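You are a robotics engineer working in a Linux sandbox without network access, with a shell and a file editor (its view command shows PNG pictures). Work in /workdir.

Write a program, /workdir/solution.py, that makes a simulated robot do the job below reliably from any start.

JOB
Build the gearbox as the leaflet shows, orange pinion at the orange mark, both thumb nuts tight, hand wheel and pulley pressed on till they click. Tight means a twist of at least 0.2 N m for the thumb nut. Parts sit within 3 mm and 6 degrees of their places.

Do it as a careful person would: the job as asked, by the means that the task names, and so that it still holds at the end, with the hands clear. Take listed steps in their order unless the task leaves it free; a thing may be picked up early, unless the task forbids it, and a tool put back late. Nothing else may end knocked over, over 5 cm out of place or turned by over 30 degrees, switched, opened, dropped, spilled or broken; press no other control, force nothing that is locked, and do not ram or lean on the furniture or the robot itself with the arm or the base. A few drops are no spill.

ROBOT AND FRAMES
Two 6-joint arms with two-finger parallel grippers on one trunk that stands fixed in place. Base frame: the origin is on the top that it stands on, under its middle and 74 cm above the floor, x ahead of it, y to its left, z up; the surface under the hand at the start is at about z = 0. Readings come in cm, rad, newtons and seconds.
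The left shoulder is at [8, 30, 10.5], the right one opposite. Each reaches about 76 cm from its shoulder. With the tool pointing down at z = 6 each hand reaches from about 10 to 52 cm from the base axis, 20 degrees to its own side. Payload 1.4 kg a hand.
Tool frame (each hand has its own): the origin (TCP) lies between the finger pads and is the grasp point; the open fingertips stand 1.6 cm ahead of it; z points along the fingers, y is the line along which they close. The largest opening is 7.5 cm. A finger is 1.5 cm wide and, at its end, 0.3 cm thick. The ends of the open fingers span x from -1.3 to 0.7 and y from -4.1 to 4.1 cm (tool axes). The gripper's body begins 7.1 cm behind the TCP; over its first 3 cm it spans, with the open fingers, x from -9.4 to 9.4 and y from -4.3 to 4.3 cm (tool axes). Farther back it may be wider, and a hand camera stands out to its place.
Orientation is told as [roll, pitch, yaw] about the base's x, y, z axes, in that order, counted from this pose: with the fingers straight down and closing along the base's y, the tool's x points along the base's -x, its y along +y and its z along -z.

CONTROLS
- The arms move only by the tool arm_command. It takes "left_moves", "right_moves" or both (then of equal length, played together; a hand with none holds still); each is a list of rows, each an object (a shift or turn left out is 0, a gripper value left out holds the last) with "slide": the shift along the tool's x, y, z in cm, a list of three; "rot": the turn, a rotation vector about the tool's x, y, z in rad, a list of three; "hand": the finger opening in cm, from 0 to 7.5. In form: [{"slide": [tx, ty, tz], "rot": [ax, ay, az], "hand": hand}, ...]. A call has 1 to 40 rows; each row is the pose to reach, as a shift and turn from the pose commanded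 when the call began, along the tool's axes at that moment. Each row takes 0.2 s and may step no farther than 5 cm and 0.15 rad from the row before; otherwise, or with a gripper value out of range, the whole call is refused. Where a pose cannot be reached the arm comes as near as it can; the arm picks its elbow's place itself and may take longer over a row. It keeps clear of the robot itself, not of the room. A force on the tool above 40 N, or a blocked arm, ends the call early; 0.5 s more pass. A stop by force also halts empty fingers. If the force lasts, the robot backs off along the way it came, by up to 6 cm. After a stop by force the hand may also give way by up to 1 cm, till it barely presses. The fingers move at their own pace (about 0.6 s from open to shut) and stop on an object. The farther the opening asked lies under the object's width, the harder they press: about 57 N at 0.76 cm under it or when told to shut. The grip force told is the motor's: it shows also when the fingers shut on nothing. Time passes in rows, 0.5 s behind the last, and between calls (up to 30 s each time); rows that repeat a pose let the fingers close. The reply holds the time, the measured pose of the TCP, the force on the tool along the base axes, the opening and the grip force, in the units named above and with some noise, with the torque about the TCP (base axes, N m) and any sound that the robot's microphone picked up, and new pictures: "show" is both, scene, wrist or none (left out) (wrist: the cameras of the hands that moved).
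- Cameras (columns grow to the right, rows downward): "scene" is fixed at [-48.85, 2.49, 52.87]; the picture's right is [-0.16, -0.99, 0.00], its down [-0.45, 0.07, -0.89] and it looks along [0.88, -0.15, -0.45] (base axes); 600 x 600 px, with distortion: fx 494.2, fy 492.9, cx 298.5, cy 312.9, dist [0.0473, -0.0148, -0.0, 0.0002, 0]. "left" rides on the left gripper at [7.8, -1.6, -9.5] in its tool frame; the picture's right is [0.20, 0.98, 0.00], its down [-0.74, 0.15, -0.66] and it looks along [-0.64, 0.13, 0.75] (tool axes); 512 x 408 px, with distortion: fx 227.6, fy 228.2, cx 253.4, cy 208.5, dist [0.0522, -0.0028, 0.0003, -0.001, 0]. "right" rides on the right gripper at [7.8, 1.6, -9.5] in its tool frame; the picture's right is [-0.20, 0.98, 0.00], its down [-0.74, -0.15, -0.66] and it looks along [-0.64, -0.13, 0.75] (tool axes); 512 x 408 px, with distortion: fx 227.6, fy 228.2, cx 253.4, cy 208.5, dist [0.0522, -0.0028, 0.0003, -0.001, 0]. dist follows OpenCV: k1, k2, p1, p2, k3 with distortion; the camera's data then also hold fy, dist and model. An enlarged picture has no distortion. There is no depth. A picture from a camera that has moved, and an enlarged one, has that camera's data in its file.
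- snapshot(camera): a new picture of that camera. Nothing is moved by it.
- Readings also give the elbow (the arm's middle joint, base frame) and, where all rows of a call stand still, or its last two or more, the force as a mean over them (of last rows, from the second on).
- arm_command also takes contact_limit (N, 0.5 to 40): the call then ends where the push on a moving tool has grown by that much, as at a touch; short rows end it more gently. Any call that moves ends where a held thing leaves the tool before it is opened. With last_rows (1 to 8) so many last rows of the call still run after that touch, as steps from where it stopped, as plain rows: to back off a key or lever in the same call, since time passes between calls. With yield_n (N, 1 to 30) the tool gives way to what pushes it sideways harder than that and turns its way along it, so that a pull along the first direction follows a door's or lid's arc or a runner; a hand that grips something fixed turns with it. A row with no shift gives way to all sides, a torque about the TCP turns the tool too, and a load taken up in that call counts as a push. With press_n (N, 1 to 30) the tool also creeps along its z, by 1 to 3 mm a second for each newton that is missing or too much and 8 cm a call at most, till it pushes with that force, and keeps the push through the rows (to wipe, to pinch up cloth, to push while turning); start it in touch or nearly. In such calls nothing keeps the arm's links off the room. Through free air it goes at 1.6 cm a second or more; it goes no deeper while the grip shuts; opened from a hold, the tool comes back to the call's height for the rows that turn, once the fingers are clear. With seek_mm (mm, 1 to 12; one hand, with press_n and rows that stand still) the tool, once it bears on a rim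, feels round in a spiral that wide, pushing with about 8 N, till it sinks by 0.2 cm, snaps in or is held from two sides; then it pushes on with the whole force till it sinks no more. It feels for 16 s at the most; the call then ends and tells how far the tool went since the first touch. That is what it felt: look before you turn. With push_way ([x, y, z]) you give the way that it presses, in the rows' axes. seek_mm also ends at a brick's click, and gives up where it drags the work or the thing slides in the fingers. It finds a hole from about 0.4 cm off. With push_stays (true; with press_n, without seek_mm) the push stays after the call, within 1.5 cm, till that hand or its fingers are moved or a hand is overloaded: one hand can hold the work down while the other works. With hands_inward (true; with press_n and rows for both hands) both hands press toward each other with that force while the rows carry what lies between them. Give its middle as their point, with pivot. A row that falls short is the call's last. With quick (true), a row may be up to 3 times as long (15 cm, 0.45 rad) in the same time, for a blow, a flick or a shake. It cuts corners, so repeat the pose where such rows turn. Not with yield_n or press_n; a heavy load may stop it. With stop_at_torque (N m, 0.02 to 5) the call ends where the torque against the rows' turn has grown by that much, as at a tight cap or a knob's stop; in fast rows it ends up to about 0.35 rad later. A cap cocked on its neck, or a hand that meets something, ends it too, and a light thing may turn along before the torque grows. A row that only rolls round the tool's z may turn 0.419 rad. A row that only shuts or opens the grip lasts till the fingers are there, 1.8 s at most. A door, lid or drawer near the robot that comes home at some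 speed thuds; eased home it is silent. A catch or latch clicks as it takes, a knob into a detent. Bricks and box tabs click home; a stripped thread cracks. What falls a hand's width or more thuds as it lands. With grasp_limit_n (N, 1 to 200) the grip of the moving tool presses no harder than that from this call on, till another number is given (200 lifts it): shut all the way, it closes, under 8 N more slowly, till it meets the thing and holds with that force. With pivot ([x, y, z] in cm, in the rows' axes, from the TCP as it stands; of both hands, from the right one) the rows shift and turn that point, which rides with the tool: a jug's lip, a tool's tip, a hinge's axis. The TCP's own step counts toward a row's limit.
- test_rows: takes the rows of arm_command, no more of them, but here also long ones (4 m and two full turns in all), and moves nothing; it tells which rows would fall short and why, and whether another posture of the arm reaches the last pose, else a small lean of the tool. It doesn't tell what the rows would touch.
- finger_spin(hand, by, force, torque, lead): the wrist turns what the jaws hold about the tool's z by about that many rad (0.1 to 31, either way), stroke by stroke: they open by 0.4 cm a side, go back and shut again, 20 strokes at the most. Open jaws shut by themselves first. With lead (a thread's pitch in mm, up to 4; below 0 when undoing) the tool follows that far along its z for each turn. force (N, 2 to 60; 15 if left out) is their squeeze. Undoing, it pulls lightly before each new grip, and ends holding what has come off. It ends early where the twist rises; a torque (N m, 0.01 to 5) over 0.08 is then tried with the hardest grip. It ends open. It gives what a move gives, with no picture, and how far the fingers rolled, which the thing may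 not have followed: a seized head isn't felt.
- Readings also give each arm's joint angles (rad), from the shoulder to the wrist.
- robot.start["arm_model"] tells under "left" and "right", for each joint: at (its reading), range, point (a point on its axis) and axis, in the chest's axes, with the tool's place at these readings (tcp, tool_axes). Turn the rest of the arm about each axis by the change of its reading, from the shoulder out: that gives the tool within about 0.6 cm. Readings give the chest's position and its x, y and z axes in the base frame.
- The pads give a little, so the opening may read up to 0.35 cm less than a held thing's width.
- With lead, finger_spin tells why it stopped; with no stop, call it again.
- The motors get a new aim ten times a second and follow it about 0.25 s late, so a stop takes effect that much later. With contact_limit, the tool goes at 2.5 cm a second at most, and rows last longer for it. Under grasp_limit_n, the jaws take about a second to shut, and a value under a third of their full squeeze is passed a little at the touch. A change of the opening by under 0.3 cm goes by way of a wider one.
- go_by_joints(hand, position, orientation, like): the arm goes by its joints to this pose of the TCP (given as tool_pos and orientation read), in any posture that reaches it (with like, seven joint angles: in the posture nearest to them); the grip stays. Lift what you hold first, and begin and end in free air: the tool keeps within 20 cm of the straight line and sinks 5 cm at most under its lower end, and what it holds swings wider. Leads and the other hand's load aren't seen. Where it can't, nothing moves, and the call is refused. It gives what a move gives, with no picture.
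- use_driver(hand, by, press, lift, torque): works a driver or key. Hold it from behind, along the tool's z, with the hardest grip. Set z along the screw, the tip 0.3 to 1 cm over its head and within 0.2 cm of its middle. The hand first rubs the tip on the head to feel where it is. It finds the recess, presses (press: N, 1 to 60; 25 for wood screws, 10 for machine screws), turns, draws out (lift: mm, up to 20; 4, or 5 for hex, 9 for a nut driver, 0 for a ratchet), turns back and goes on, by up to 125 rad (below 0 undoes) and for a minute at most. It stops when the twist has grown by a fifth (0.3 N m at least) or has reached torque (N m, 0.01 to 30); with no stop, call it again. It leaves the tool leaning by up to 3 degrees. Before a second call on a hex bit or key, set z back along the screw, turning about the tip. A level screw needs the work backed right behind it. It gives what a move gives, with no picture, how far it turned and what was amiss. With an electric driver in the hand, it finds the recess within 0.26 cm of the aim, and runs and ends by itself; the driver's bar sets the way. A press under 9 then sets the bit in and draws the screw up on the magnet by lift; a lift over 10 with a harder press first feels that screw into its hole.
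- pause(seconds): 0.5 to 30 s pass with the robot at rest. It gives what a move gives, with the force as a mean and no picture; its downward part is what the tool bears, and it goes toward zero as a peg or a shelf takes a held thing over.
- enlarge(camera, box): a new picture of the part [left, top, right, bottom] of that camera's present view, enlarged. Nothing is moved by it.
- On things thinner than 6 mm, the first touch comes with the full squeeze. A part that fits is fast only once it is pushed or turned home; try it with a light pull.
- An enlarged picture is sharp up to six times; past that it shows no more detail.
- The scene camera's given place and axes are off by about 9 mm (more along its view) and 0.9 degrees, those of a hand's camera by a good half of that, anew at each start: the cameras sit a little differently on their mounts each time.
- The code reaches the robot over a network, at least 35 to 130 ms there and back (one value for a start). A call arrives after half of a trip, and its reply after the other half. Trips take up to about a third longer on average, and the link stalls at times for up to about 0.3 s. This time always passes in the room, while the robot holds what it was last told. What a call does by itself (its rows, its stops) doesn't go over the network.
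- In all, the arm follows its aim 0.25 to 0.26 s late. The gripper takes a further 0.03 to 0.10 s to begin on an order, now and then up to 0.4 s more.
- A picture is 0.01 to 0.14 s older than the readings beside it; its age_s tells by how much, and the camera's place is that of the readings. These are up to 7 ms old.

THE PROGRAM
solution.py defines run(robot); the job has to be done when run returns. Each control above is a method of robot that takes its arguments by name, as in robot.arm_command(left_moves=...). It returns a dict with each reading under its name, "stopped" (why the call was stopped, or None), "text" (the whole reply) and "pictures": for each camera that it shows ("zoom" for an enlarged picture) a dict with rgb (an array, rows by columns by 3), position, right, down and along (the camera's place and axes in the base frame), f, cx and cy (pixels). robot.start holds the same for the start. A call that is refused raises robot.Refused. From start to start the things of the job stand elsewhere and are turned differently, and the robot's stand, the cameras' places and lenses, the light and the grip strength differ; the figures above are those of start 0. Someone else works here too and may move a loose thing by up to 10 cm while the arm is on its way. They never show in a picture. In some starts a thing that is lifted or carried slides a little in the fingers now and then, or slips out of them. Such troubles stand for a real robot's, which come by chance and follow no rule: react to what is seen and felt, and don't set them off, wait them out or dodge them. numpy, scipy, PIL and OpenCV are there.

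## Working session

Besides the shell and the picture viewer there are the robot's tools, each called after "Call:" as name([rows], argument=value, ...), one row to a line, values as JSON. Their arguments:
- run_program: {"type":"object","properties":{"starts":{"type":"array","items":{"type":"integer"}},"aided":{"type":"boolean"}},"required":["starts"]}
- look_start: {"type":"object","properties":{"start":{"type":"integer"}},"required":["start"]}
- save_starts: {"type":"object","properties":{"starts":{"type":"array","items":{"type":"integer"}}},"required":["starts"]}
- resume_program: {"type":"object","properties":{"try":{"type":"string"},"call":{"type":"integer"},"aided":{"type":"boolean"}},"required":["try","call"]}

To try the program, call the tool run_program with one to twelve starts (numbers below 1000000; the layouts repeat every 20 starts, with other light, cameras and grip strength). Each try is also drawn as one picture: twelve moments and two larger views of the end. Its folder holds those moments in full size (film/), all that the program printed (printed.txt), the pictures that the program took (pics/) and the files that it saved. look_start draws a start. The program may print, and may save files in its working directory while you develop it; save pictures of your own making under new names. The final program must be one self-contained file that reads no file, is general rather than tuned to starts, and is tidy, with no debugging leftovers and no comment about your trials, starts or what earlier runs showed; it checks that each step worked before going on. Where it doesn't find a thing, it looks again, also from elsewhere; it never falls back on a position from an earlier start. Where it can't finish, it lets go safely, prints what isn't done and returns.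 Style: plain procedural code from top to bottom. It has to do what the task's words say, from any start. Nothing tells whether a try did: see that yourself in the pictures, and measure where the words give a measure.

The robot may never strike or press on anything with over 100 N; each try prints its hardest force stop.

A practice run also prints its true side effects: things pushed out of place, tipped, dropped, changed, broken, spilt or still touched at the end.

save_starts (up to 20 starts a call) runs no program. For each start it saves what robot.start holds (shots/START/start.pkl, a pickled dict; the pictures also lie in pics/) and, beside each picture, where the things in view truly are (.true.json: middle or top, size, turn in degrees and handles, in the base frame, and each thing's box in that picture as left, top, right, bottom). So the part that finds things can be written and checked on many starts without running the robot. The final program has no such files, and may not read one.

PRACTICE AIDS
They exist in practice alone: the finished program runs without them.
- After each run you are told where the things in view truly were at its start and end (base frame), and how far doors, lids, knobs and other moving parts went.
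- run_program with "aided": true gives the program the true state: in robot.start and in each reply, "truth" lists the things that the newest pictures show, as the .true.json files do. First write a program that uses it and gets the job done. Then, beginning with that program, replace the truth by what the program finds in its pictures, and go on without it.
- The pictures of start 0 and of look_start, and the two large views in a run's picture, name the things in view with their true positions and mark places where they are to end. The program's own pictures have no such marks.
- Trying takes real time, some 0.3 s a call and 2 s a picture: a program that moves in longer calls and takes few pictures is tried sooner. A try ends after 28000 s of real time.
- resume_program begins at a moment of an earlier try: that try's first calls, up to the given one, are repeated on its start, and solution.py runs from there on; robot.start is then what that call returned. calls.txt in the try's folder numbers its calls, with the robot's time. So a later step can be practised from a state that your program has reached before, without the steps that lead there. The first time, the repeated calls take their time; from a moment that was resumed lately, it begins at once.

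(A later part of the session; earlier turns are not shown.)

Call:
run_program(starts=[63,64,65,66,67,68,69,70])

```text
start 63: the program ran to its end; ended at 1406 s after 810 calls; force stops 0; side effects: none; picture: runs/022_start63/film.png
truly, at the start (base frame, cm): gearbox base middle [30.8, -15.9, 3.7], turned -45.0 degrees; steel axle middle [17.5, 16.7, 3.2], turned -45.0 degrees; steel axle middle [20.1, 14.2, 3.2], turned -45.0 degrees; steel axle middle [22.7, 11.6, 3.2], turned -45.0 degrees; steel axle middle [25.2, 9.1, 3.2], turned -45.0 degrees; short spacer middle [18.7, -26.8, 0.6], turned -4.0 degrees; short spacer middle [5.5, 10.7, 0.6], turned 117.0 degrees; short spacer middle [24.2, 18.2, 0.6], turned 22.0 degrees; pillar sleeve middle [22.2, -22.9, 2.0], turned 149.0 degrees; pillar sleeve middle [16.7, -3.7, 2.0], turned -21.0 degrees; input pinion middle [43.6, -36.1, 2.8], turned -47.0 degrees; double gear middle [49.2, -27.4, 1.2], turned -40.0 degrees; double gear middle [59.8, -35.0, 1.2], turned -51.0 degrees; output gear middle [35.7, -45.2, 1.6], turned 11.0 degrees; acrylic cover middle [33.7, -4.1, 1.9], turned -45.0 degrees; thumb nut middle [46.9, -20.4, 0.7], turned -135.0 degrees
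truly, at the end (base frame, cm): gearbox base middle [30.4, -15.5, 3.7], turned -47.0 degrees; steel axle middle [31.7, -16.8, 3.2], turned -137.0 degrees; short spacer middle [29.2, -14.1, 4.8], turned 66.0 degrees; short spacer middle [34.1, -19.4, 2.4], turned -103.0 degrees; pillar sleeve middle [23.5, -8.1, 3.4], turned -159.0 degrees; pillar sleeve middle [37.4, -22.9, 3.4], turned -118.0 degrees; input pinion middle [26.7, -11.5, 4.6], turned 30.0 degrees; double gear middle [29.2, -14.2, 3.0], turned -24.0 degrees; double gear middle [31.7, -16.8, 4.2], turned -44.0 degrees; output gear middle [34.2, -19.4, 5.8], turned 58.0 degrees; acrylic cover middle [30.4, -15.4, 5.7], turned -47.0 degrees; thumb nut middle [23.5, -8.0, 7.3], turned -40.0 degrees; thumb nut middle [51.5, -17.1, 0.7], turned 142.0 degrees; hand wheel middle [62.9, -24.8, 1.6], turned 72.0 degrees; output pulley middle [43.7, -54.6, 0.7], turned -83.0 degrees; axle rack middle [21.5, 13.0, 1.0], turned -45.0 degrees
[161 287s] ! spacer on axle 3: the fingers missed the spacer
[168 302s] ! spacer on axle 3: the spacer is not where it was
[203 366s] ! lower spacer on axle 4: the spacer is not where it was
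[209 380s] ! lower spacer on axle 4: the arm did not arrive
[363 652s] ! spacer on axle 2: the spacer is not where it was
[544 958s] ! thumb nut 1: the base is not where it was
[591 1026s] ! thumb nut 1: the base is not where it was
[658 1128s] ! thumb nut 1: the fingers missed the thumb nut 1
[682 1166s] ! thumb nut 1: the fingers missed the thumb nut 1
[707 1213s] ! thumb nut 1: the fingers missed the thumb nut 1
[732 1258s] ! thumb nut 1: the fingers missed the thumb nut 1
[757 1305s] ! thumb nut 1: the fingers missed the thumb nut 1
[782 1350s] ! thumb nut 1: the fingers missed the thumb nut 1
[807 1397s] ! thumb nut 1: the fingers missed the thumb nut 1
Stopped: thumb nut 1: the fingers missed the thumb nut 1
Not done: thumb nut 1, thumb nut 2, pulley, hand wheel
[810 1406s] cpu 104

start 64: the program ran to its end; ended at 597 s after 329 calls; force stops 0; side effects: none; picture: runs/022_start64/film.png
truly, at the start (base frame, cm): gearbox base middle [21.3, -8.1, 3.7], turned 144.0 degrees; steel axle middle [38.3, 31.5, 3.2], turned -106.0 degrees; steel axle middle [37.2, 28.1, 3.2], turned -106.0 degrees; steel axle middle [36.2, 24.6, 3.2], turned -106.0 degrees; steel axle middle [35.2, 21.2, 3.2], turned -106.0 degrees; short spacer middle [12.7, 7.9, 0.6], turned 86.0 degrees; short spacer middle [49.4, 20.2, 0.6], turned -144.0 degrees; short spacer middle [27.5, 11.0, 0.6], turned 60.0 degrees; pillar sleeve middle [56.1, 24.7, 2.0], turned 87.0 degrees; pillar sleeve middle [35.1, 13.6, 2.0], turned -4.0 degrees; input pinion middle [17.4, -25.9, 2.8], turned 86.0 degrees; double gear middle [35.3, -23.0, 1.2], turned -95.0 degrees; double gear middle [40.3, -33.8, 1.2], turned -30.0 degrees; output gear middle [16.4, -34.0, 1.6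], turned 105.0 degrees; acrylic cover middle [43.5, -1.4, 1.9], turned -94.0 degrees; thumb nut middle [42.5, -21.8, 0.7], turned -100.0 degrees
truly, at the end (base frame, cm): gearbox base middle [21.3, -8.1, 3.7], turned 144.0 degrees; steel axle middle [25.7, -11.4, 3.2], turned -169.0 degrees; steel axle middle [22.8, -9.2, 3.2], turned 124.0 degrees; steel axle middle [19.8, -7.0, 3.2], turned 124.0 degrees; steel axle middle [16.9, -4.9, 3.2], turned 144.0 degrees; short spacer middle [5.6, 4.3, 0.6], turned 100.0 degrees; short spacer middle [19.8, -7.1, 2.4], turned -170.0 degrees; short spacer middle [16.9, -4.9, 3.6], turned 135.0 degrees; short spacer middle [16.9, -4.9, 2.4], turned 65.0 degrees; pillar sleeve middle [56.1, 24.7, 2.0], turned 87.0 degrees; pillar sleeve middle [35.1, 13.6, 2.0], turned -4.0 degrees; input pinion middle [25.7, -11.4, 4.6], turned 97.0 degrees; double gear middle [19.8, -7.0, 4.2], turned 10.0 degrees; double gear middle [22.8, -9.2, 3.0], turned 108.0 degrees; output gear middle [16.4, -34.0, 1.6], turned 105.0 degrees; acrylic cover middle [43.5, -1.4, 1.9], turned -94.0 degrees
[186 340s] ! lower spacer on axle 4: the spacer is not where it was
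[243 438s] ! pinion: the fingers missed the pinion
Stopped: no hand can bring a spacer to its place
Not done: spacer on axle 2, output gear, sleeve 1, sleeve 2, cover, thumb nut 1, thumb nut 2, pulley, hand wheel
[329 597s] cpu 56

start 65: the program ran to its end; ended at 564 s after 336 calls; force stops 0; side effects: none; picture: runs/022_start65/film.png
truly, at the start (base frame, cm): gearbox base middle [29.6, -16.2, 3.7], turned -50.0 degrees; steel axle middle [18.0, 11.1, 3.2], turned -43.0 degrees; steel axle middle [20.6, 8.7, 3.2], turned -43.0 degrees; steel axle middle [23.3, 6.2, 3.2], turned -43.0 degrees; steel axle middle [25.9, 3.8, 3.2], turned -43.0 degrees; short spacer middle [21.5, 25.9, 0.6], turned -174.0 degrees; short spacer middle [12.2, 24.0, 0.6], turned -81.0 degrees; short spacer middle [40.8, -16.1, 0.6], turned 114.0 degrees; pillar sleeve middle [30.0, -4.7, 2.0], turned 101.0 degrees; pillar sleeve middle [10.9, 3.5, 2.0], turned -38.0 degrees; input pinion middle [25.4, -25.7, 2.8], turned 177.0 degrees; double gear middle [52.0, -24.8, 1.2], turned -51.0 degrees; double gear middle [59.1, -33.1, 1.2], turned -48.0 degrees; output gear middle [43.3, -37.7, 1.6], turned 119.0 degrees; acrylic cover middle [40.3, -6.4, 1.9], turned -45.0 degrees; thumb nut middle [51.1, -17.3, 0.7], turned -48.0 degrees
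truly, at the end (base frame, cm): gearbox base middle [29.6, -16.2, 3.7], turned -50.0 degrees; steel axle middle [28.5, -14.7, 3.2], turned -84.0 degrees; steel axle middle [30.7, -17.6, 3.2], turned -83.0 degrees; steel axle middle [33.1, -20.3, 3.2], turned -61.0 degrees; short spacer middle [33.1, -20.3, 3.6], turned 146.0 degrees; short spacer middle [12.2, 24.0, 0.6], turned -81.0 degrees; short spacer middle [33.1, -20.3, 2.4], turned 94.0 degrees; pillar sleeve middle [30.0, -4.7, 2.0], turned 101.0 degrees; pillar sleeve middle [10.9, 3.5, 2.0], turned -38.0 degrees; input pinion middle [26.0, -12.0, 4.6], turned -92.0 degrees; double gear middle [28.4, -14.7, 3.0], turned -115.0 degrees; double gear middle [30.7, -17.6, 4.2], turned -50.0 degrees; output gear middle [43.3, -37.7, 1.6], turned 119.0 degrees; acrylic cover middle [40.3, -6.4, 1.9], turned -45.0 degrees; thumb nut middle [51.1, -17.3, 0.7], turned -48.0 degrees; thumb nut middle [46.2, -20.3, 0.7], turned -127.0 degrees
[163 281s] slid spacer [-2.61 -0.65 -6.4 ] [-0.   11.14]
Stopped: no hand can bring a spacer to its place
Not done: spacer on axle 2, output gear, sleeve 1, sleeve 2, cover, thumb nut 1, thumb nut 2, pulley, hand wheel
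[336 564s] cpu 54

start 66: the program ran to its end; ended at 1096 s after 636 calls; force stops 0; side effects: none; picture: runs/022_start66/film.png
truly, at the start (base frame, cm): gearbox base middle [28.7, 9.4, 3.7], turned -89.0 degrees; steel axle middle [44.9, 38.2, 3.2], turned -94.0 degrees; steel axle middle [44.6, 34.6, 3.2], turned -94.0 degrees; steel axle middle [44.4, 31.1, 3.2], turned -94.0 degrees; steel axle middle [44.1, 27.5, 3.2], turned -94.0 degrees; short spacer middle [48.1, 22.3, 0.6], turned -171.0 degrees; short spacer middle [25.7, 28.0, 0.6], turned 77.0 degrees; short spacer middle [40.8, 22.0, 0.6], turned -131.0 degrees; pillar sleeve middle [29.3, 42.0, 2.0], turned -83.0 degrees; pillar sleeve middle [38.8, -2.1, 2.0], turned 48.0 degrees; double gear middle [33.6, -9.4, 1.2], turned 160.0 degrees; double gear middle [39.4, -23.3, 1.2], turned 153.0 degrees; output gear middle [8.3, -9.4, 1.6], turned 173.0 degrees; acrylic cover middle [45.4, 6.7, 1.9], turned -92.0 degrees; thumb nut middle [45.8, -9.7, 0.7], turned -29.0 degrees; thumb nut middle [46.7, -19.1, 0.7], turned 73.0 degrees
truly, at the end (base frame, cm): gearbox base middle [28.7, 9.4, 3.7], turned -89.0 degrees; steel axle middle [28.8, 3.9, 3.2], turned 170.0 degrees; steel axle middle [28.7, 7.6, 3.2], turned -78.0 degrees; steel axle middle [28.6, 11.2, 3.2], turned -76.0 degrees; steel axle middle [28.5, 14.8, 3.2], turned -84.0 degrees; short spacer middle [28.6, 11.2, 4.8], turned -141.0 degrees; short spacer middle [28.8, 3.9, 2.4], turned 169.0 degrees; pillar sleeve middle [28.5, 19.5, 3.4], turned -71.0 degrees; pillar sleeve middle [28.9, -0.8, 3.4], turned -29.0 degrees; input pinion middle [28.5, 14.9, 4.6], turned -121.0 degrees; double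 gear middle [28.7, 7.6, 4.2], turned -159.0 degrees; double gear middle [28.6, 11.2, 3.0], turned -132.0 degrees; output gear middle [28.8, 3.8, 5.8], turned 174.0 degrees; acrylic cover middle [28.7, 9.4, 6.2], turned -89.0 degrees; thumb nut middle [32.9, 34.9, 0.7], turned 111.0 degrees; thumb nut middle [22.4, -9.3, 0.7], turned 124.0 degrees
[377 632s] slid sleeve [-0.32  0.15  1.79] [0.26 2.06]
[435 736s] ! cover: the cover is not home
[480 823s] ! thumb nut 1: a pose is out of reach
[488 838s] ! thumb nut 1: the seat is out of reach with this grip
[503 863s] ! thumb nut 1: a pose is out of reach
[511 881s] ! thumb nut 1: the seat is out of reach with this grip
[535 927s] ! thumb nut 1: the thumb nut is not where it was
[568 989s] ! thumb nut 1: a pose is out of reach
[570 993s] ! thumb nut 1: the base is not where it was
[625 1075s] ! thumb nut 1: a pose is out of reach
[627 1078s] ! thumb nut 1: a pose is out of reach
Stopped: thumb nut 1: a pose is out of reach
Not done: thumb nut 1, thumb nut 2, pulley, hand wheel
[636 1096s] cpu 68

start 67: the program ran to its end; ended at 840 s after 480 calls; force stops 0; side effects: none; picture: runs/022_start67/film.png
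truly, at the start (base frame, cm): gearbox base middle [31.9, 5.4, 3.7], turned -83.0 degrees; steel axle middle [38.1, 43.3, 3.2], turned -84.0 degrees; steel axle middle [38.4, 39.7, 3.2], turned -84.0 degrees; steel axle middle [38.8, 36.1, 3.2], turned -84.0 degrees; steel axle middle [39.2, 32.5, 3.2], turned -84.0 degrees; short spacer middle [10.8, -4.4, 0.6], turned 12.0 degrees; short spacer middle [18.8, 7.9, 0.6], turned -169.0 degrees; short spacer middle [21.9, 12.0, 0.6], turned -18.0 degrees; short spacer middle [45.2, 35.3, 0.6], turned 179.0 degrees; pillar sleeve middle [29.5, 32.2, 2.0], turned -121.0 degrees; pillar sleeve middle [36.1, 23.2, 2.0], turned 174.0 degrees; input pinion middle [29.0, -13.2, 2.8], turned 68.0 degrees; double gear middle [38.4, -13.4, 1.2], turned -91.0 degrees; double gear middle [36.9, -24.5, 1.2], turned -98.0 degrees; output gear middle [21.9, -12.7, 1.6], turned 77.0 degrees; acrylic cover middle [44.6, 9.6, 1.9], turned -78.0 degrees
truly, at the end (base frame, cm): gearbox base middle [31.6, 5.2, 3.7], turned -81.0 degrees; steel axle middle [30.7, 10.6, 3.2], turned -144.0 degrees; steel axle middle [31.3, 7.0, 3.2], turned -154.0 degrees; steel axle middle [31.9, 3.4, 3.2], turned -159.0 degrees; steel axle middle [32.4, -0.2, 3.2], turned -115.0 degrees; short spacer middle [31.3, 7.0, 4.8], turned -50.0 degrees; short spacer middle [32.4, -0.2, 3.6], turned 108.0 degrees; pillar sleeve middle [33.2, -4.8, 3.4], turned 168.0 degrees; pillar sleeve middle [30.0, 15.3, 3.4], turned 104.0 degrees; input pinion middle [30.8, 10.6, 4.6], turned 80.0 degrees; double gear middle [31.8, 3.4, 4.2], turned -46.0 degrees; double gear middle [31.3, 7.0, 3.0], turned -29.0 degrees; output gear middle [32.4, -0.2, 5.8], turned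 111.0 degrees; acrylic cover middle [31.6, 5.2, 5.7], turned -81.0 degrees; thumb nut middle [30.0, 15.3, 7.4], turned 99.0 degrees; thumb nut middle [53.3, -19.5, 0.7], turned 26.0 degrees
[114 210s] slid axle [-3.75  0.18  2.53] [ 0.22 -1.44]
[458 803s] ! thumb nut 1: the seat is out of reach with this grip
Stopped: no hand can turn the thumb nut 1
Not done: thumb nut 1, thumb nut 2, pulley, hand wheel
[480 840s] cpu 63

start 68: the program ran to its end; ended at 1098 s after 630 calls; force stops 1, the hardest at 40 N; side effects: none; picture: runs/022_start68/film.png
truly, at the start (base frame, cm): gearbox base middle [26.0, 7.7, 3.7], turned 100.0 degrees; steel axle middle [46.4, 30.3, 3.2], turned -104.0 degrees; steel axle middle [45.6, 26.8, 3.2], turned -104.0 degrees; steel axle middle [44.7, 23.3, 3.2], turned -104.0 degrees; steel axle middle [43.9, 19.8, 3.2], turned -104.0 degrees; short spacer middle [14.7, -2.9, 0.6], turned 117.0 degrees; short spacer middle [35.3, 1.1, 0.6], turned 124.0 degrees; short spacer middle [47.1, 12.6, 0.6], turned -58.0 degrees; short spacer middle [35.8, 5.6, 0.6], turned -23.0 degrees; pillar sleeve middle [31.0, 27.9, 2.0], turned -34.0 degrees; pillar sleeve middle [44.6, 36.4, 2.0], turned 39.0 degrees; input pinion middle [20.5, -21.1, 2.8], turned -116.0 degrees; double gear middle [34.3, -21.8, 1.2], turned -84.0 degrees; double gear middle [46.5, -33.4, 1.2], turned -67.0 degrees; output gear middle [27.2, -17.7, 1.6], turned -93.0 degrees; acrylic cover middle [47.2, -2.2, 1.9], turned -89.0 degrees
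truly, at the end (base frame, cm): gearbox base middle [28.1, 9.2, 3.7], turned 97.0 degrees; steel axle middle [28.3, 7.4, 3.2], turned 153.0 degrees; steel axle middle [27.9, 11.0, 3.2], turned -118.0 degrees; steel axle middle [28.8, 3.8, 3.2], turned -96.0 degrees; short spacer middle [28.3, 7.4, 4.8], turned -39.0 degrees; pillar sleeve middle [29.3, -0.9, 3.4], turned -94.0 degrees; pillar sleeve middle [26.9, 19.4, 3.4], turned 164.0 degrees; input pinion middle [28.7, 3.8, 4.6], turned -85.0 degrees; double gear middle [27.9, 11.0, 4.2], turned -39.0 degrees; double gear middle [28.3, 7.4, 3.0], turned 38.0 degrees; output gear middle [27.5, 14.6, 5.8], turned -61.0 degrees; acrylic cover middle [28.2, 9.1, 5.7], turned -83.0 degrees; thumb nut middle [36.5, -39.1, 2.0], turned -43.0 degrees; thumb nut middle [46.2, -25.8, 0.7], turned -94.0 degrees; hand wheel middle [36.7, -42.2, 1.6], turned -52.0 degrees; output pulley middle [34.4, -37.6, 0.7], turned 84.0 degrees
[64 113s] ! axle 1: the axle is not where it was
[464 768s] ! thumb nut 1: the fingers missed the thumb nut 1
[468 781s] ! thumb nut 1: the base is not where it was
[474 797s] ! thumb nut 1: the base is not where it was
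[501 851s] ! thumb nut 1: the fingers missed the thumb nut 1
[525 890s] ! thumb nut 1: the fingers missed the thumb nut 1
[550 938s] ! thumb nut 1: the fingers missed the thumb nut 1
[576 987s] ! thumb nut 1: the fingers missed the thumb nut 1
[601 1034s] ! thumb nut 1: the fingers missed the thumb nut 1
[627 1088s] ! thumb nut 1: the fingers missed the thumb nut 1
Stopped: thumb nut 1: the fingers missed the thumb nut 1
Not done: thumb nut 1, thumb nut 2, pulley, hand wheel
[630 1098s] cpu 68

start 69: the program ran to its end; ended at 1161 s after 667 calls; force stops 0; side effects: none; picture: runs/022_start69/film.png
truly, at the start (base frame, cm): gearbox base middle [30.6, 8.4, 3.7], turned -92.0 degrees; steel axle middle [43.8, 42.8, 3.2], turned -105.0 degrees; steel axle middle [42.9, 39.3, 3.2], turned -105.0 degrees; steel axle middle [42.0, 35.8, 3.2], turned -105.0 degrees; steel axle middle [41.1, 32.3, 3.2], turned -105.0 degrees; short spacer middle [9.1, 17.6, 0.6], turned -108.0 degrees; short spacer middle [38.5, 9.7, 0.6], turned -52.0 degrees; short spacer middle [21.8, 17.6, 0.6], turned -149.0 degrees; short spacer middle [48.9, 45.2, 0.6], turned -102.0 degrees; pillar sleeve middle [29.3, 30.7, 2.0], turned -111.0 degrees; input pinion middle [18.3, -9.2, 2.8], turned 122.0 degrees; double gear middle [28.5, -10.5, 1.2], turned 9.0 degrees; double gear middle [41.8, -16.2, 1.2], turned 87.0 degrees; output gear middle [29.6, -18.6, 1.6], turned -67.0 degrees; acrylic cover middle [44.0, 7.0, 1.9], turned -90.0 degrees; thumb nut middle [43.6, -8.4, 0.7], turned 44.0 degrees
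truly, at the end (base frame, cm): gearbox base middle [27.6, 8.8, 3.7], turned -78.0 degrees; steel axle middle [26.5, 14.1, 3.2], turned -166.0 degrees; steel axle middle [27.2, 10.6, 3.2], turned -146.0 degrees; steel axle middle [28.0, 7.0, 3.2], turned -145.0 degrees; steel axle middle [28.8, 3.5, 3.2], turned -131.0 degrees; short spacer middle [28.8, 3.5, 2.4], turned -100.0 degrees; short spacer middle [27.2, 10.6, 4.8], turned -23.0 degrees; pillar sleeve middle [25.5, 18.7, 3.4], turned -68.0 degrees; pillar sleeve middle [29.8, -1.1, 3.4], turned -63.0 degrees; input pinion middle [26.5, 14.1, 4.6], turned 125.0 degrees; double gear middle [27.3, 10.6, 3.0], turned 0.0 degrees; double gear middle [28.0, 7.0, 4.2], turned 138.0 degrees; output gear middle [28.8, 3.5, 5.8], turned -6.0 degrees; acrylic cover middle [27.7, 8.8, 5.7], turned -78.0 degrees; thumb nut middle [25.4, 18.8, 7.3], turned -150.0 degrees; thumb nut middle [50.9, -15.0, 0.7], turned -81.0 degrees
[64 115s] ! axle 1: the axle is not where it was
[165 290s] ! spacer on axle 3: the spacer is not where it was
[191 341s] ! lower spacer on axle 4: the arm did not arrive
[217 389s] ! upper spacer on axle 4: the arm did not arrive
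[220 395s] ! upper spacer on axle 4: the arm did not arrive
[390 680s] ! sleeve 2: the arm did not arrive
[453 786s] ! thumb nut 1: the seat is out of reach with this grip
[510 882s] ! thumb nut 1: the fingers missed the thumb nut 1
[517 891s] ! thumb nut 1: the base is not where it was
[544 944s] ! thumb nut 1: the fingers missed the thumb nut 1
[568 986s] ! thumb nut 1: the fingers missed the thumb nut 1
[592 1028s] ! thumb nut 1: the fingers missed the thumb nut 1
[616 1070s] ! thumb nut 1: the fingers missed the thumb nut 1
[640 1111s] ! thumb nut 1: the fingers missed the thumb nut 1
[664 1152s] ! thumb nut 1: the fingers missed the thumb nut 1
Stopped: thumb nut 1: the fingers missed the thumb nut 1
Not done: thumb nut 1, thumb nut 2, pulley, hand wheel
[667 1161s] cpu 76

start 70: the program ran to its end; ended at 659 s after 386 calls; force stops 0; side effects: none; picture: runs/022_start70/film.png
truly, at the start (base frame, cm): gearbox base middle [26.9, -15.4, 3.7], turned -46.0 degrees; steel axle middle [16.8, 12.6, 3.2], turned -44.0 degrees; steel axle middle [19.4, 10.1, 3.2], turned -44.0 degrees; steel axle middle [22.0, 7.6, 3.2], turned -44.0 degrees; steel axle middle [24.5, 5.1, 3.2], turned -44.0 degrees; short spacer middle [12.8, 14.8, 0.6], turned -31.0 degrees; short spacer middle [28.4, 11.3, 0.6], turned -37.0 degrees; short spacer middle [25.7, 26.2, 0.6], turned 134.0 degrees; short spacer middle [11.6, 21.9, 0.6], turned 10.0 degrees; pillar sleeve middle [10.1, 2.0, 2.0], turned 118.0 degrees; pillar sleeve middle [18.8, -19.5, 2.0], turned 60.0 degrees; input pinion middle [33.8, -36.9, 2.8], turned 129.0 degrees; double gear middle [45.0, -29.5, 1.2], turned -89.0 degrees; double gear middle [58.7, -27.5, 1.2], turned -34.0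 degrees; output gear middle [35.3, -46.5, 1.6], turned -114.0 degrees; acrylic cover middle [36.4, -7.9, 1.9], turned -57.0 degrees
truly, at the end (base frame, cm): gearbox base middle [26.9, -15.4, 3.7], turned -46.0 degrees; steel axle middle [25.6, -14.1, 3.2], turned -79.0 degrees; steel axle middle [28.1, -16.7, 3.2], turned -102.0 degrees; steel axle middle [30.7, -19.3, 3.2], turned -82.0 degrees; short spacer middle [30.7, -19.3, 2.4], turned 14.0 degrees; short spacer middle [30.7, -19.3, 3.6], turned 28.0 degrees; short spacer middle [11.6, 21.9, 0.6], turned 10.0 degrees; pillar sleeve middle [10.1, 2.0, 2.0], turned 118.0 degrees; pillar sleeve middle [18.8, -19.5, 2.0], turned 60.0 degrees; input pinion middle [23.0, -11.5, 4.6], turned -133.0 degrees; double gear middle [25.6, -14.1, 3.0], turned -108.0 degrees; double gear middle [28.1, -16.7, 4.2], turned 166.0 degrees; output gear middle [35.3, -46.5, 1.6], turned -114.0 degrees; acrylic cover middle [36.4, -7.9, 1.9], turned -57.0 degrees; thumb nut middle [55.0, -17.9, 0.7], turned -124.0 degrees; thumb nut middle [48.5, -21.2, 0.7], turned -29.0 degrees
[180 314s] ! lower spacer on axle 4: the spacer is not where it was
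[347 601s] ! spacer on axle 2: the spacer is not where it was
Stopped: no hand can bring a spacer to its place
Not done: spacer on axle 2, output gear, sleeve 1, sleeve 2, cover, thumb nut 1, thumb nut 2, pulley, hand wheel
[386 659s] cpu 68
```

```bash
cd /workdir; for s in 63 68; do echo "--- $s"; sed -n '/== thumb nut 1/,$p' runs/022_start$s/dlog.txt | cut -c1-170 | grep -v "hover miss" | head -48; done
```

```text
--- 63
[488 863s] == thumb nut 1 cpu 82
[488 863s] pick thumb nut right cost 1.5 lean 0 [ 46.83 -20.62   0.  ]
[490 869s]   stand thumb nut found 0.95/78 match 0.90 moved mm [-0.6   0.15 -0.94] z -0.09
[493 872s]   stand thumb nut found 0.95/78 match 0.91 moved mm [ 0.15  0.13 -0.07] z -0.10
[495 875s]   at grip, off mm [0.38 0.72 0.02] F [1.5, 0.0, 1.9]
[496 876s]   shut: gap 2.43 grip N 55.8
[499 882s]   held thumb nut found 0.95/44 wide 0.95 moved mm [-0.32  0.2   0.14] wide [-0.74  0.12  0.68] [0.09 0.03] gap 2.43
[499 882s]   base found 0.94/133 moved mm [ 0.67 -1.57  0.77] turned -0.33
[502 885s]   held thumb nut found 0.93/44 wide 0.95 moved mm [-0.44  0.19  0.11] wide [-0.77  0.12  0.5 ] [-0.1  -0.36] gap 2.43
[502 885s]   base found 0.94/67 moved mm [-0.31  0.51 -0.65] turned -0.00
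[506 893s]   entered mm [ 0.93  0.35 -6.96] F [2.7, 1.8, 5.9]
[509 896s]   base found 0.96/75 moved mm [-1.43  1.02  0.27] turned 0.08
[509 896s]   seated thumb nut 1 found 0.68/78 off mm [1.88 0.16 8.74]
[509 896s] screw right 31 lean 0
[511 902s]   base found 0.53/45 moved mm [ 1.49 -0.34  0.26] turned -0.58
[511 902s]   seated thumb nut 1 found 0.58/64 off mm [0.55 1.91 2.24]
[514 906s]   base found 0.57/28 moved mm [ 0.13 -0.36  0.06] turned -0.67
[514 906s]   seated thumb nut 1 found 0.40/43 off mm [ 0.69  3.01 -2.03]
[516 909s]   at grip, off mm [-0.34  1.13  1.25] F [1.7, -0.4, 3.5]
[526 925s]   idle [0.01 0.03 0.05 0.06 0.07 0.05 0.1  0.06 0.05 0.06]
[529 932s]   base found 0.40/40 moved mm [ 5.52 -5.53 -2.24] turned -1.17
[529 932s]   seated thumb nut 1 found 0.07/44 off mm [ 0.2   0.05 -1.18]
[541 951s]   stroke 3.0 [ 0.11  0.1   0.16  0.15  0.1   0.08 -0.01  0.03  0.09  0.04] F [6.2, 1.7, 5.9]
[544 958s]   base found 0.19/64 moved mm [2.16 8.71 0.86] turned -1.30
[544 958s] ! thumb nut 1: the base is not where it was
[549 968s] base anew [(0.39, array([ 30.26, -15.94]), -49), (0.25, array([ 30.3 , -15.93]), 131)]
[589 1020s] base anew [(0.52, array([ 30.33, -15.93]), -48), (0.57, array([ 30.42, -15.72]), 133)]
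[589 1020s] screw right 31 lean 0
[591 1026s]   base found 0.16/114 moved mm [-0.36 -0.63 -0.2 ] turned -0.23
[591 1026s] ! thumb nut 1: the base is not where it was
[595 1033s] base anew [(0.39, array([ 30.32, -15.85]), -48), (0.28, array([ 30.22, -15.95]), 131)]
[607 1049s]   explored [[ 55.21 -18.96  22.68  -5.15  -3.66   2.14]
 [ 39.4  -27.66  40.38 -16.54  -1.18  -8.68]
 [ 24.58 -20.04  22.71  -6.09  -2.93   2.98]]
[635 1085s] base anew [(0.69, array([ 30.41, -15.69]), -47), (0.53, array([ 30.38, -15.72]), 133)]
[635 1085s] screw left 29 lean 8
[636 1091s]   explored [[ -64.81  -19.25   22.47   -5.81   -2.43    4.07]
 [ -53.4    -2.48    6.13   -4.45    2.72  -60.5 ]
 [ -63.92    9.5    10.36  -21.5     8.64 -103.21]]
[638 1096s]   base found 0.00/0 moved mm [0. 0. 0.] turned 0.00
[638 1096s]   seated thumb nut 1 found 0.00/93 off mm [447.32 107.63 -29.35]
[641 1100s]   base found 0.00/0 moved mm [0. 0. 0.] turned 0.00
[641 1100s]   seated thumb nut 1 found 0.00/63 off mm [1862.19  448.08 -116.76]
[643 1103s]   at grip, off mm [ 0.86 -0.29 -0.13] F [-0.7, -1.3, 3.0]
[653 1118s]   idle [0.06 0.07 0.05 0.11 0.06 0.04 0.02 0.07 0.03 0.09]
[656 1125s]   base found 0.00/0 moved mm [0. 0. 0.] turned 0.00
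[656 1125s]   seated thumb nut 1 found 0.00/70 off mm [153.46  36.92 -11.11]
[658 1128s] ! thumb nut 1: the fingers missed the thumb nut 1
--- 68
[405 674s] == thumb nut 1 cpu 54
[405 674s] pick thumb nut right cost 1.5 lean 0 [37.64 -7.83  0.  ]
[407 680s]   stand thumb nut found 0.90/78 match 0.90 moved mm [-0.55  0.49  0.1 ] z 0.01
[410 683s]   stand thumb nut found 0.81/78 match 0.90 moved mm [-0.4  -0.16  0.17] z 0.03
[412 686s]   at grip, off mm [-0.43 -0.05  1.39] F [-2.7, -2.2, -0.2]
[413 687s]   shut: gap 2.44 grip N 54.1
[416 691s]   held thumb nut found 0.98/45 wide 0.98 moved mm [-0.56  0.13  0.04] wide [-0.75  0.1   0.31] [0.01 0.18] gap 2.44
[416 691s]   base found 0.97/101 moved mm [-1.82 -0.14  0.18] turned 0.19
[419 694s]   held thumb nut found 0.93/45 wide 0.96 moved mm [-0.61  0.17  0.01] wide [-0.8   0.15  0.23] [ 0.15 -0.24] gap 2.44
[419 694s]   base found 0.94/52 moved mm [ 0.63  1.22 -0.78] turned -0.00
[422 700s]   entered mm [-0.27  0.33 -4.46] F [5.0, 6.6, 3.6]
[426 703s]   held thumb nut found 0.93/45 wide 0.93 moved mm [-0.46  0.1   0.06] wide [-0.47  0.09  0.17] [-0.02  1.12] gap 2.44
[426 703s]   base found 0.98/48 moved mm [0.83 0.02 0.17] turned 0.36
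[430 710s]   entered mm [ 0.65  1.64 -3.78] F [0.6, -1.0, 15.8]
[434 713s]   held thumb nut found 0.93/45 wide 0.93 moved mm [-0.69  0.09 -0.07] wide [-0.66  0.09 -0.11] [-0.07  0.22] gap 2.44
[434 713s]   base found 0.98/46 moved mm [ 0.07 -0.41 -0.23] turned -0.13
[438 720s]   entered mm [-1.34  0.83 -4.76] F [-3.5, -3.2, 26.5]
[439 721s]    !! ['stops so far: 1, the hardest at 40 N', 'stopped in row 2 (right hand): the force on the tool passed its limit at 40 N (the readings are from after the 
[440 722s]    !! ['stops so far: 1, the hardest at 40 N'] ['stopped', 'text', 'time', 'stops so far', 'pictures']
[441 722s]   base found 0.91/43 moved mm [-1.04 -0.56 -0.25] turned 0.44
[441 722s]   seated thumb nut 1 found 0.06/53 off mm [-0.47 -0.33  1.79]
[441 722s] screw right 31 lean 0
[442 728s]    !! ['stops so far: 1, the hardest at 40 N'] ['stopped', 'text', 'time', 'stops so far', 'pictures']
[443 728s]   base found 0.90/146 moved mm [ 1.99 -0.18  0.87] turned -1.37
[443 728s]   seated thumb nut 1 found 0.00/45 off mm [  0.04   0.06 -13.15]
[444 730s]    !! ['stops so far: 1, the hardest at 40 N'] ['stopped', 'text', 'time', 'stops so far', 'pictures']
[445 731s]    !! ['stops so far: 1, the hardest at 40 N'] ['stopped', 'text', 'time', 'stops so far', 'pictures']
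[446 731s]   base found 0.69/145 moved mm [-0.54  0.74  0.26] turned -0.91
[446 731s]   seated thumb nut 1 found 0.00/66 off mm [ 0.1   0.13 -8.27]
[447 733s]    !! ['stops so far: 1, the hardest at 40 N'] ['stopped', 'text', 'time', 'stops so far', 'pictures']
[448 736s]    !! ['stops so far: 1, the hardest at 40 N'] ['stopped', 'text', 'time', 'stops so far', 'pictures']
[448 736s]   at grip, off mm [-3.49  3.58 20.92] F [-6.7, -0.2, 26.2]
[449 738s]    !! ['stops so far: 1, the hardest at 40 N'] ['stopped', 'text', 'time', 'stops so far', 'pictures']
[450 740s]    !! ['stops so far: 1, the hardest at 40 N'] ['stopped', 'text', 'time', 'stops so far', 'pictures']
[451 741s]    !! ['stops so far: 1, the hardest at 40 N'] ['stopped', 'text', 'time', 'stops so far', 'pictures']
[452 743s]    !! ['stops so far: 1, the hardest at 40 N'] ['stopped', 'text', 'time', 'stops so far', 'pictures']
[453 744s]    !! ['stops so far: 1, the hardest at 40 N'] ['stopped', 'text', 'time', 'stops so far', 'pictures']
[454 746s]    !! ['stops so far: 1, the hardest at 40 N'] ['stopped', 'text', 'time', 'stops so far', 'pictures']
[455 748s]    !! ['stops so far: 1, the hardest at 40 N'] ['stopped', 'text', 'time', 'stops so far', 'pictures']
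[456 749s]    !! ['stops so far: 1, the hardest at 40 N'] ['stopped', 'text', 'time', 'stops so far', 'pictures']
[457 751s]    !! ['stops so far: 1, the hardest at 40 N'] ['stopped', 'text', 'time', 'stops so far', 'pictures']
[458 752s]    !! ['stops so far: 1, the hardest at 40 N'] ['stopped', 'text', 'time', 'stops so far', 'pictures']
[458 752s]   idle [0.82 0.84 0.26 0.43 0.71 0.5  0.66 0.82 1.05 1.04]
[459 753s]    !! ['stops so far: 1, the hardest at 40 N'] ['stopped', 'text', 'time', 'stops so far', 'pictures']
[460 756s]    !! ['stops so far: 1, the hardest at 40 N'] ['stopped', 'text', 'time', 'stops so far', 'pictures']
[461 760s]    !! ['stops so far: 1, the hardest at 40 N'] ['stopped', 'text', 'time', 'stops so far', 'pictures']
[462 760s]   base found 0.21/19 moved mm [ 1.07 -4.92 -0.57] turned 0.33
[462 760s]   seated thumb nut 1 found 0.00/70 off mm [ 0.11  0.12 -8.  ]
```

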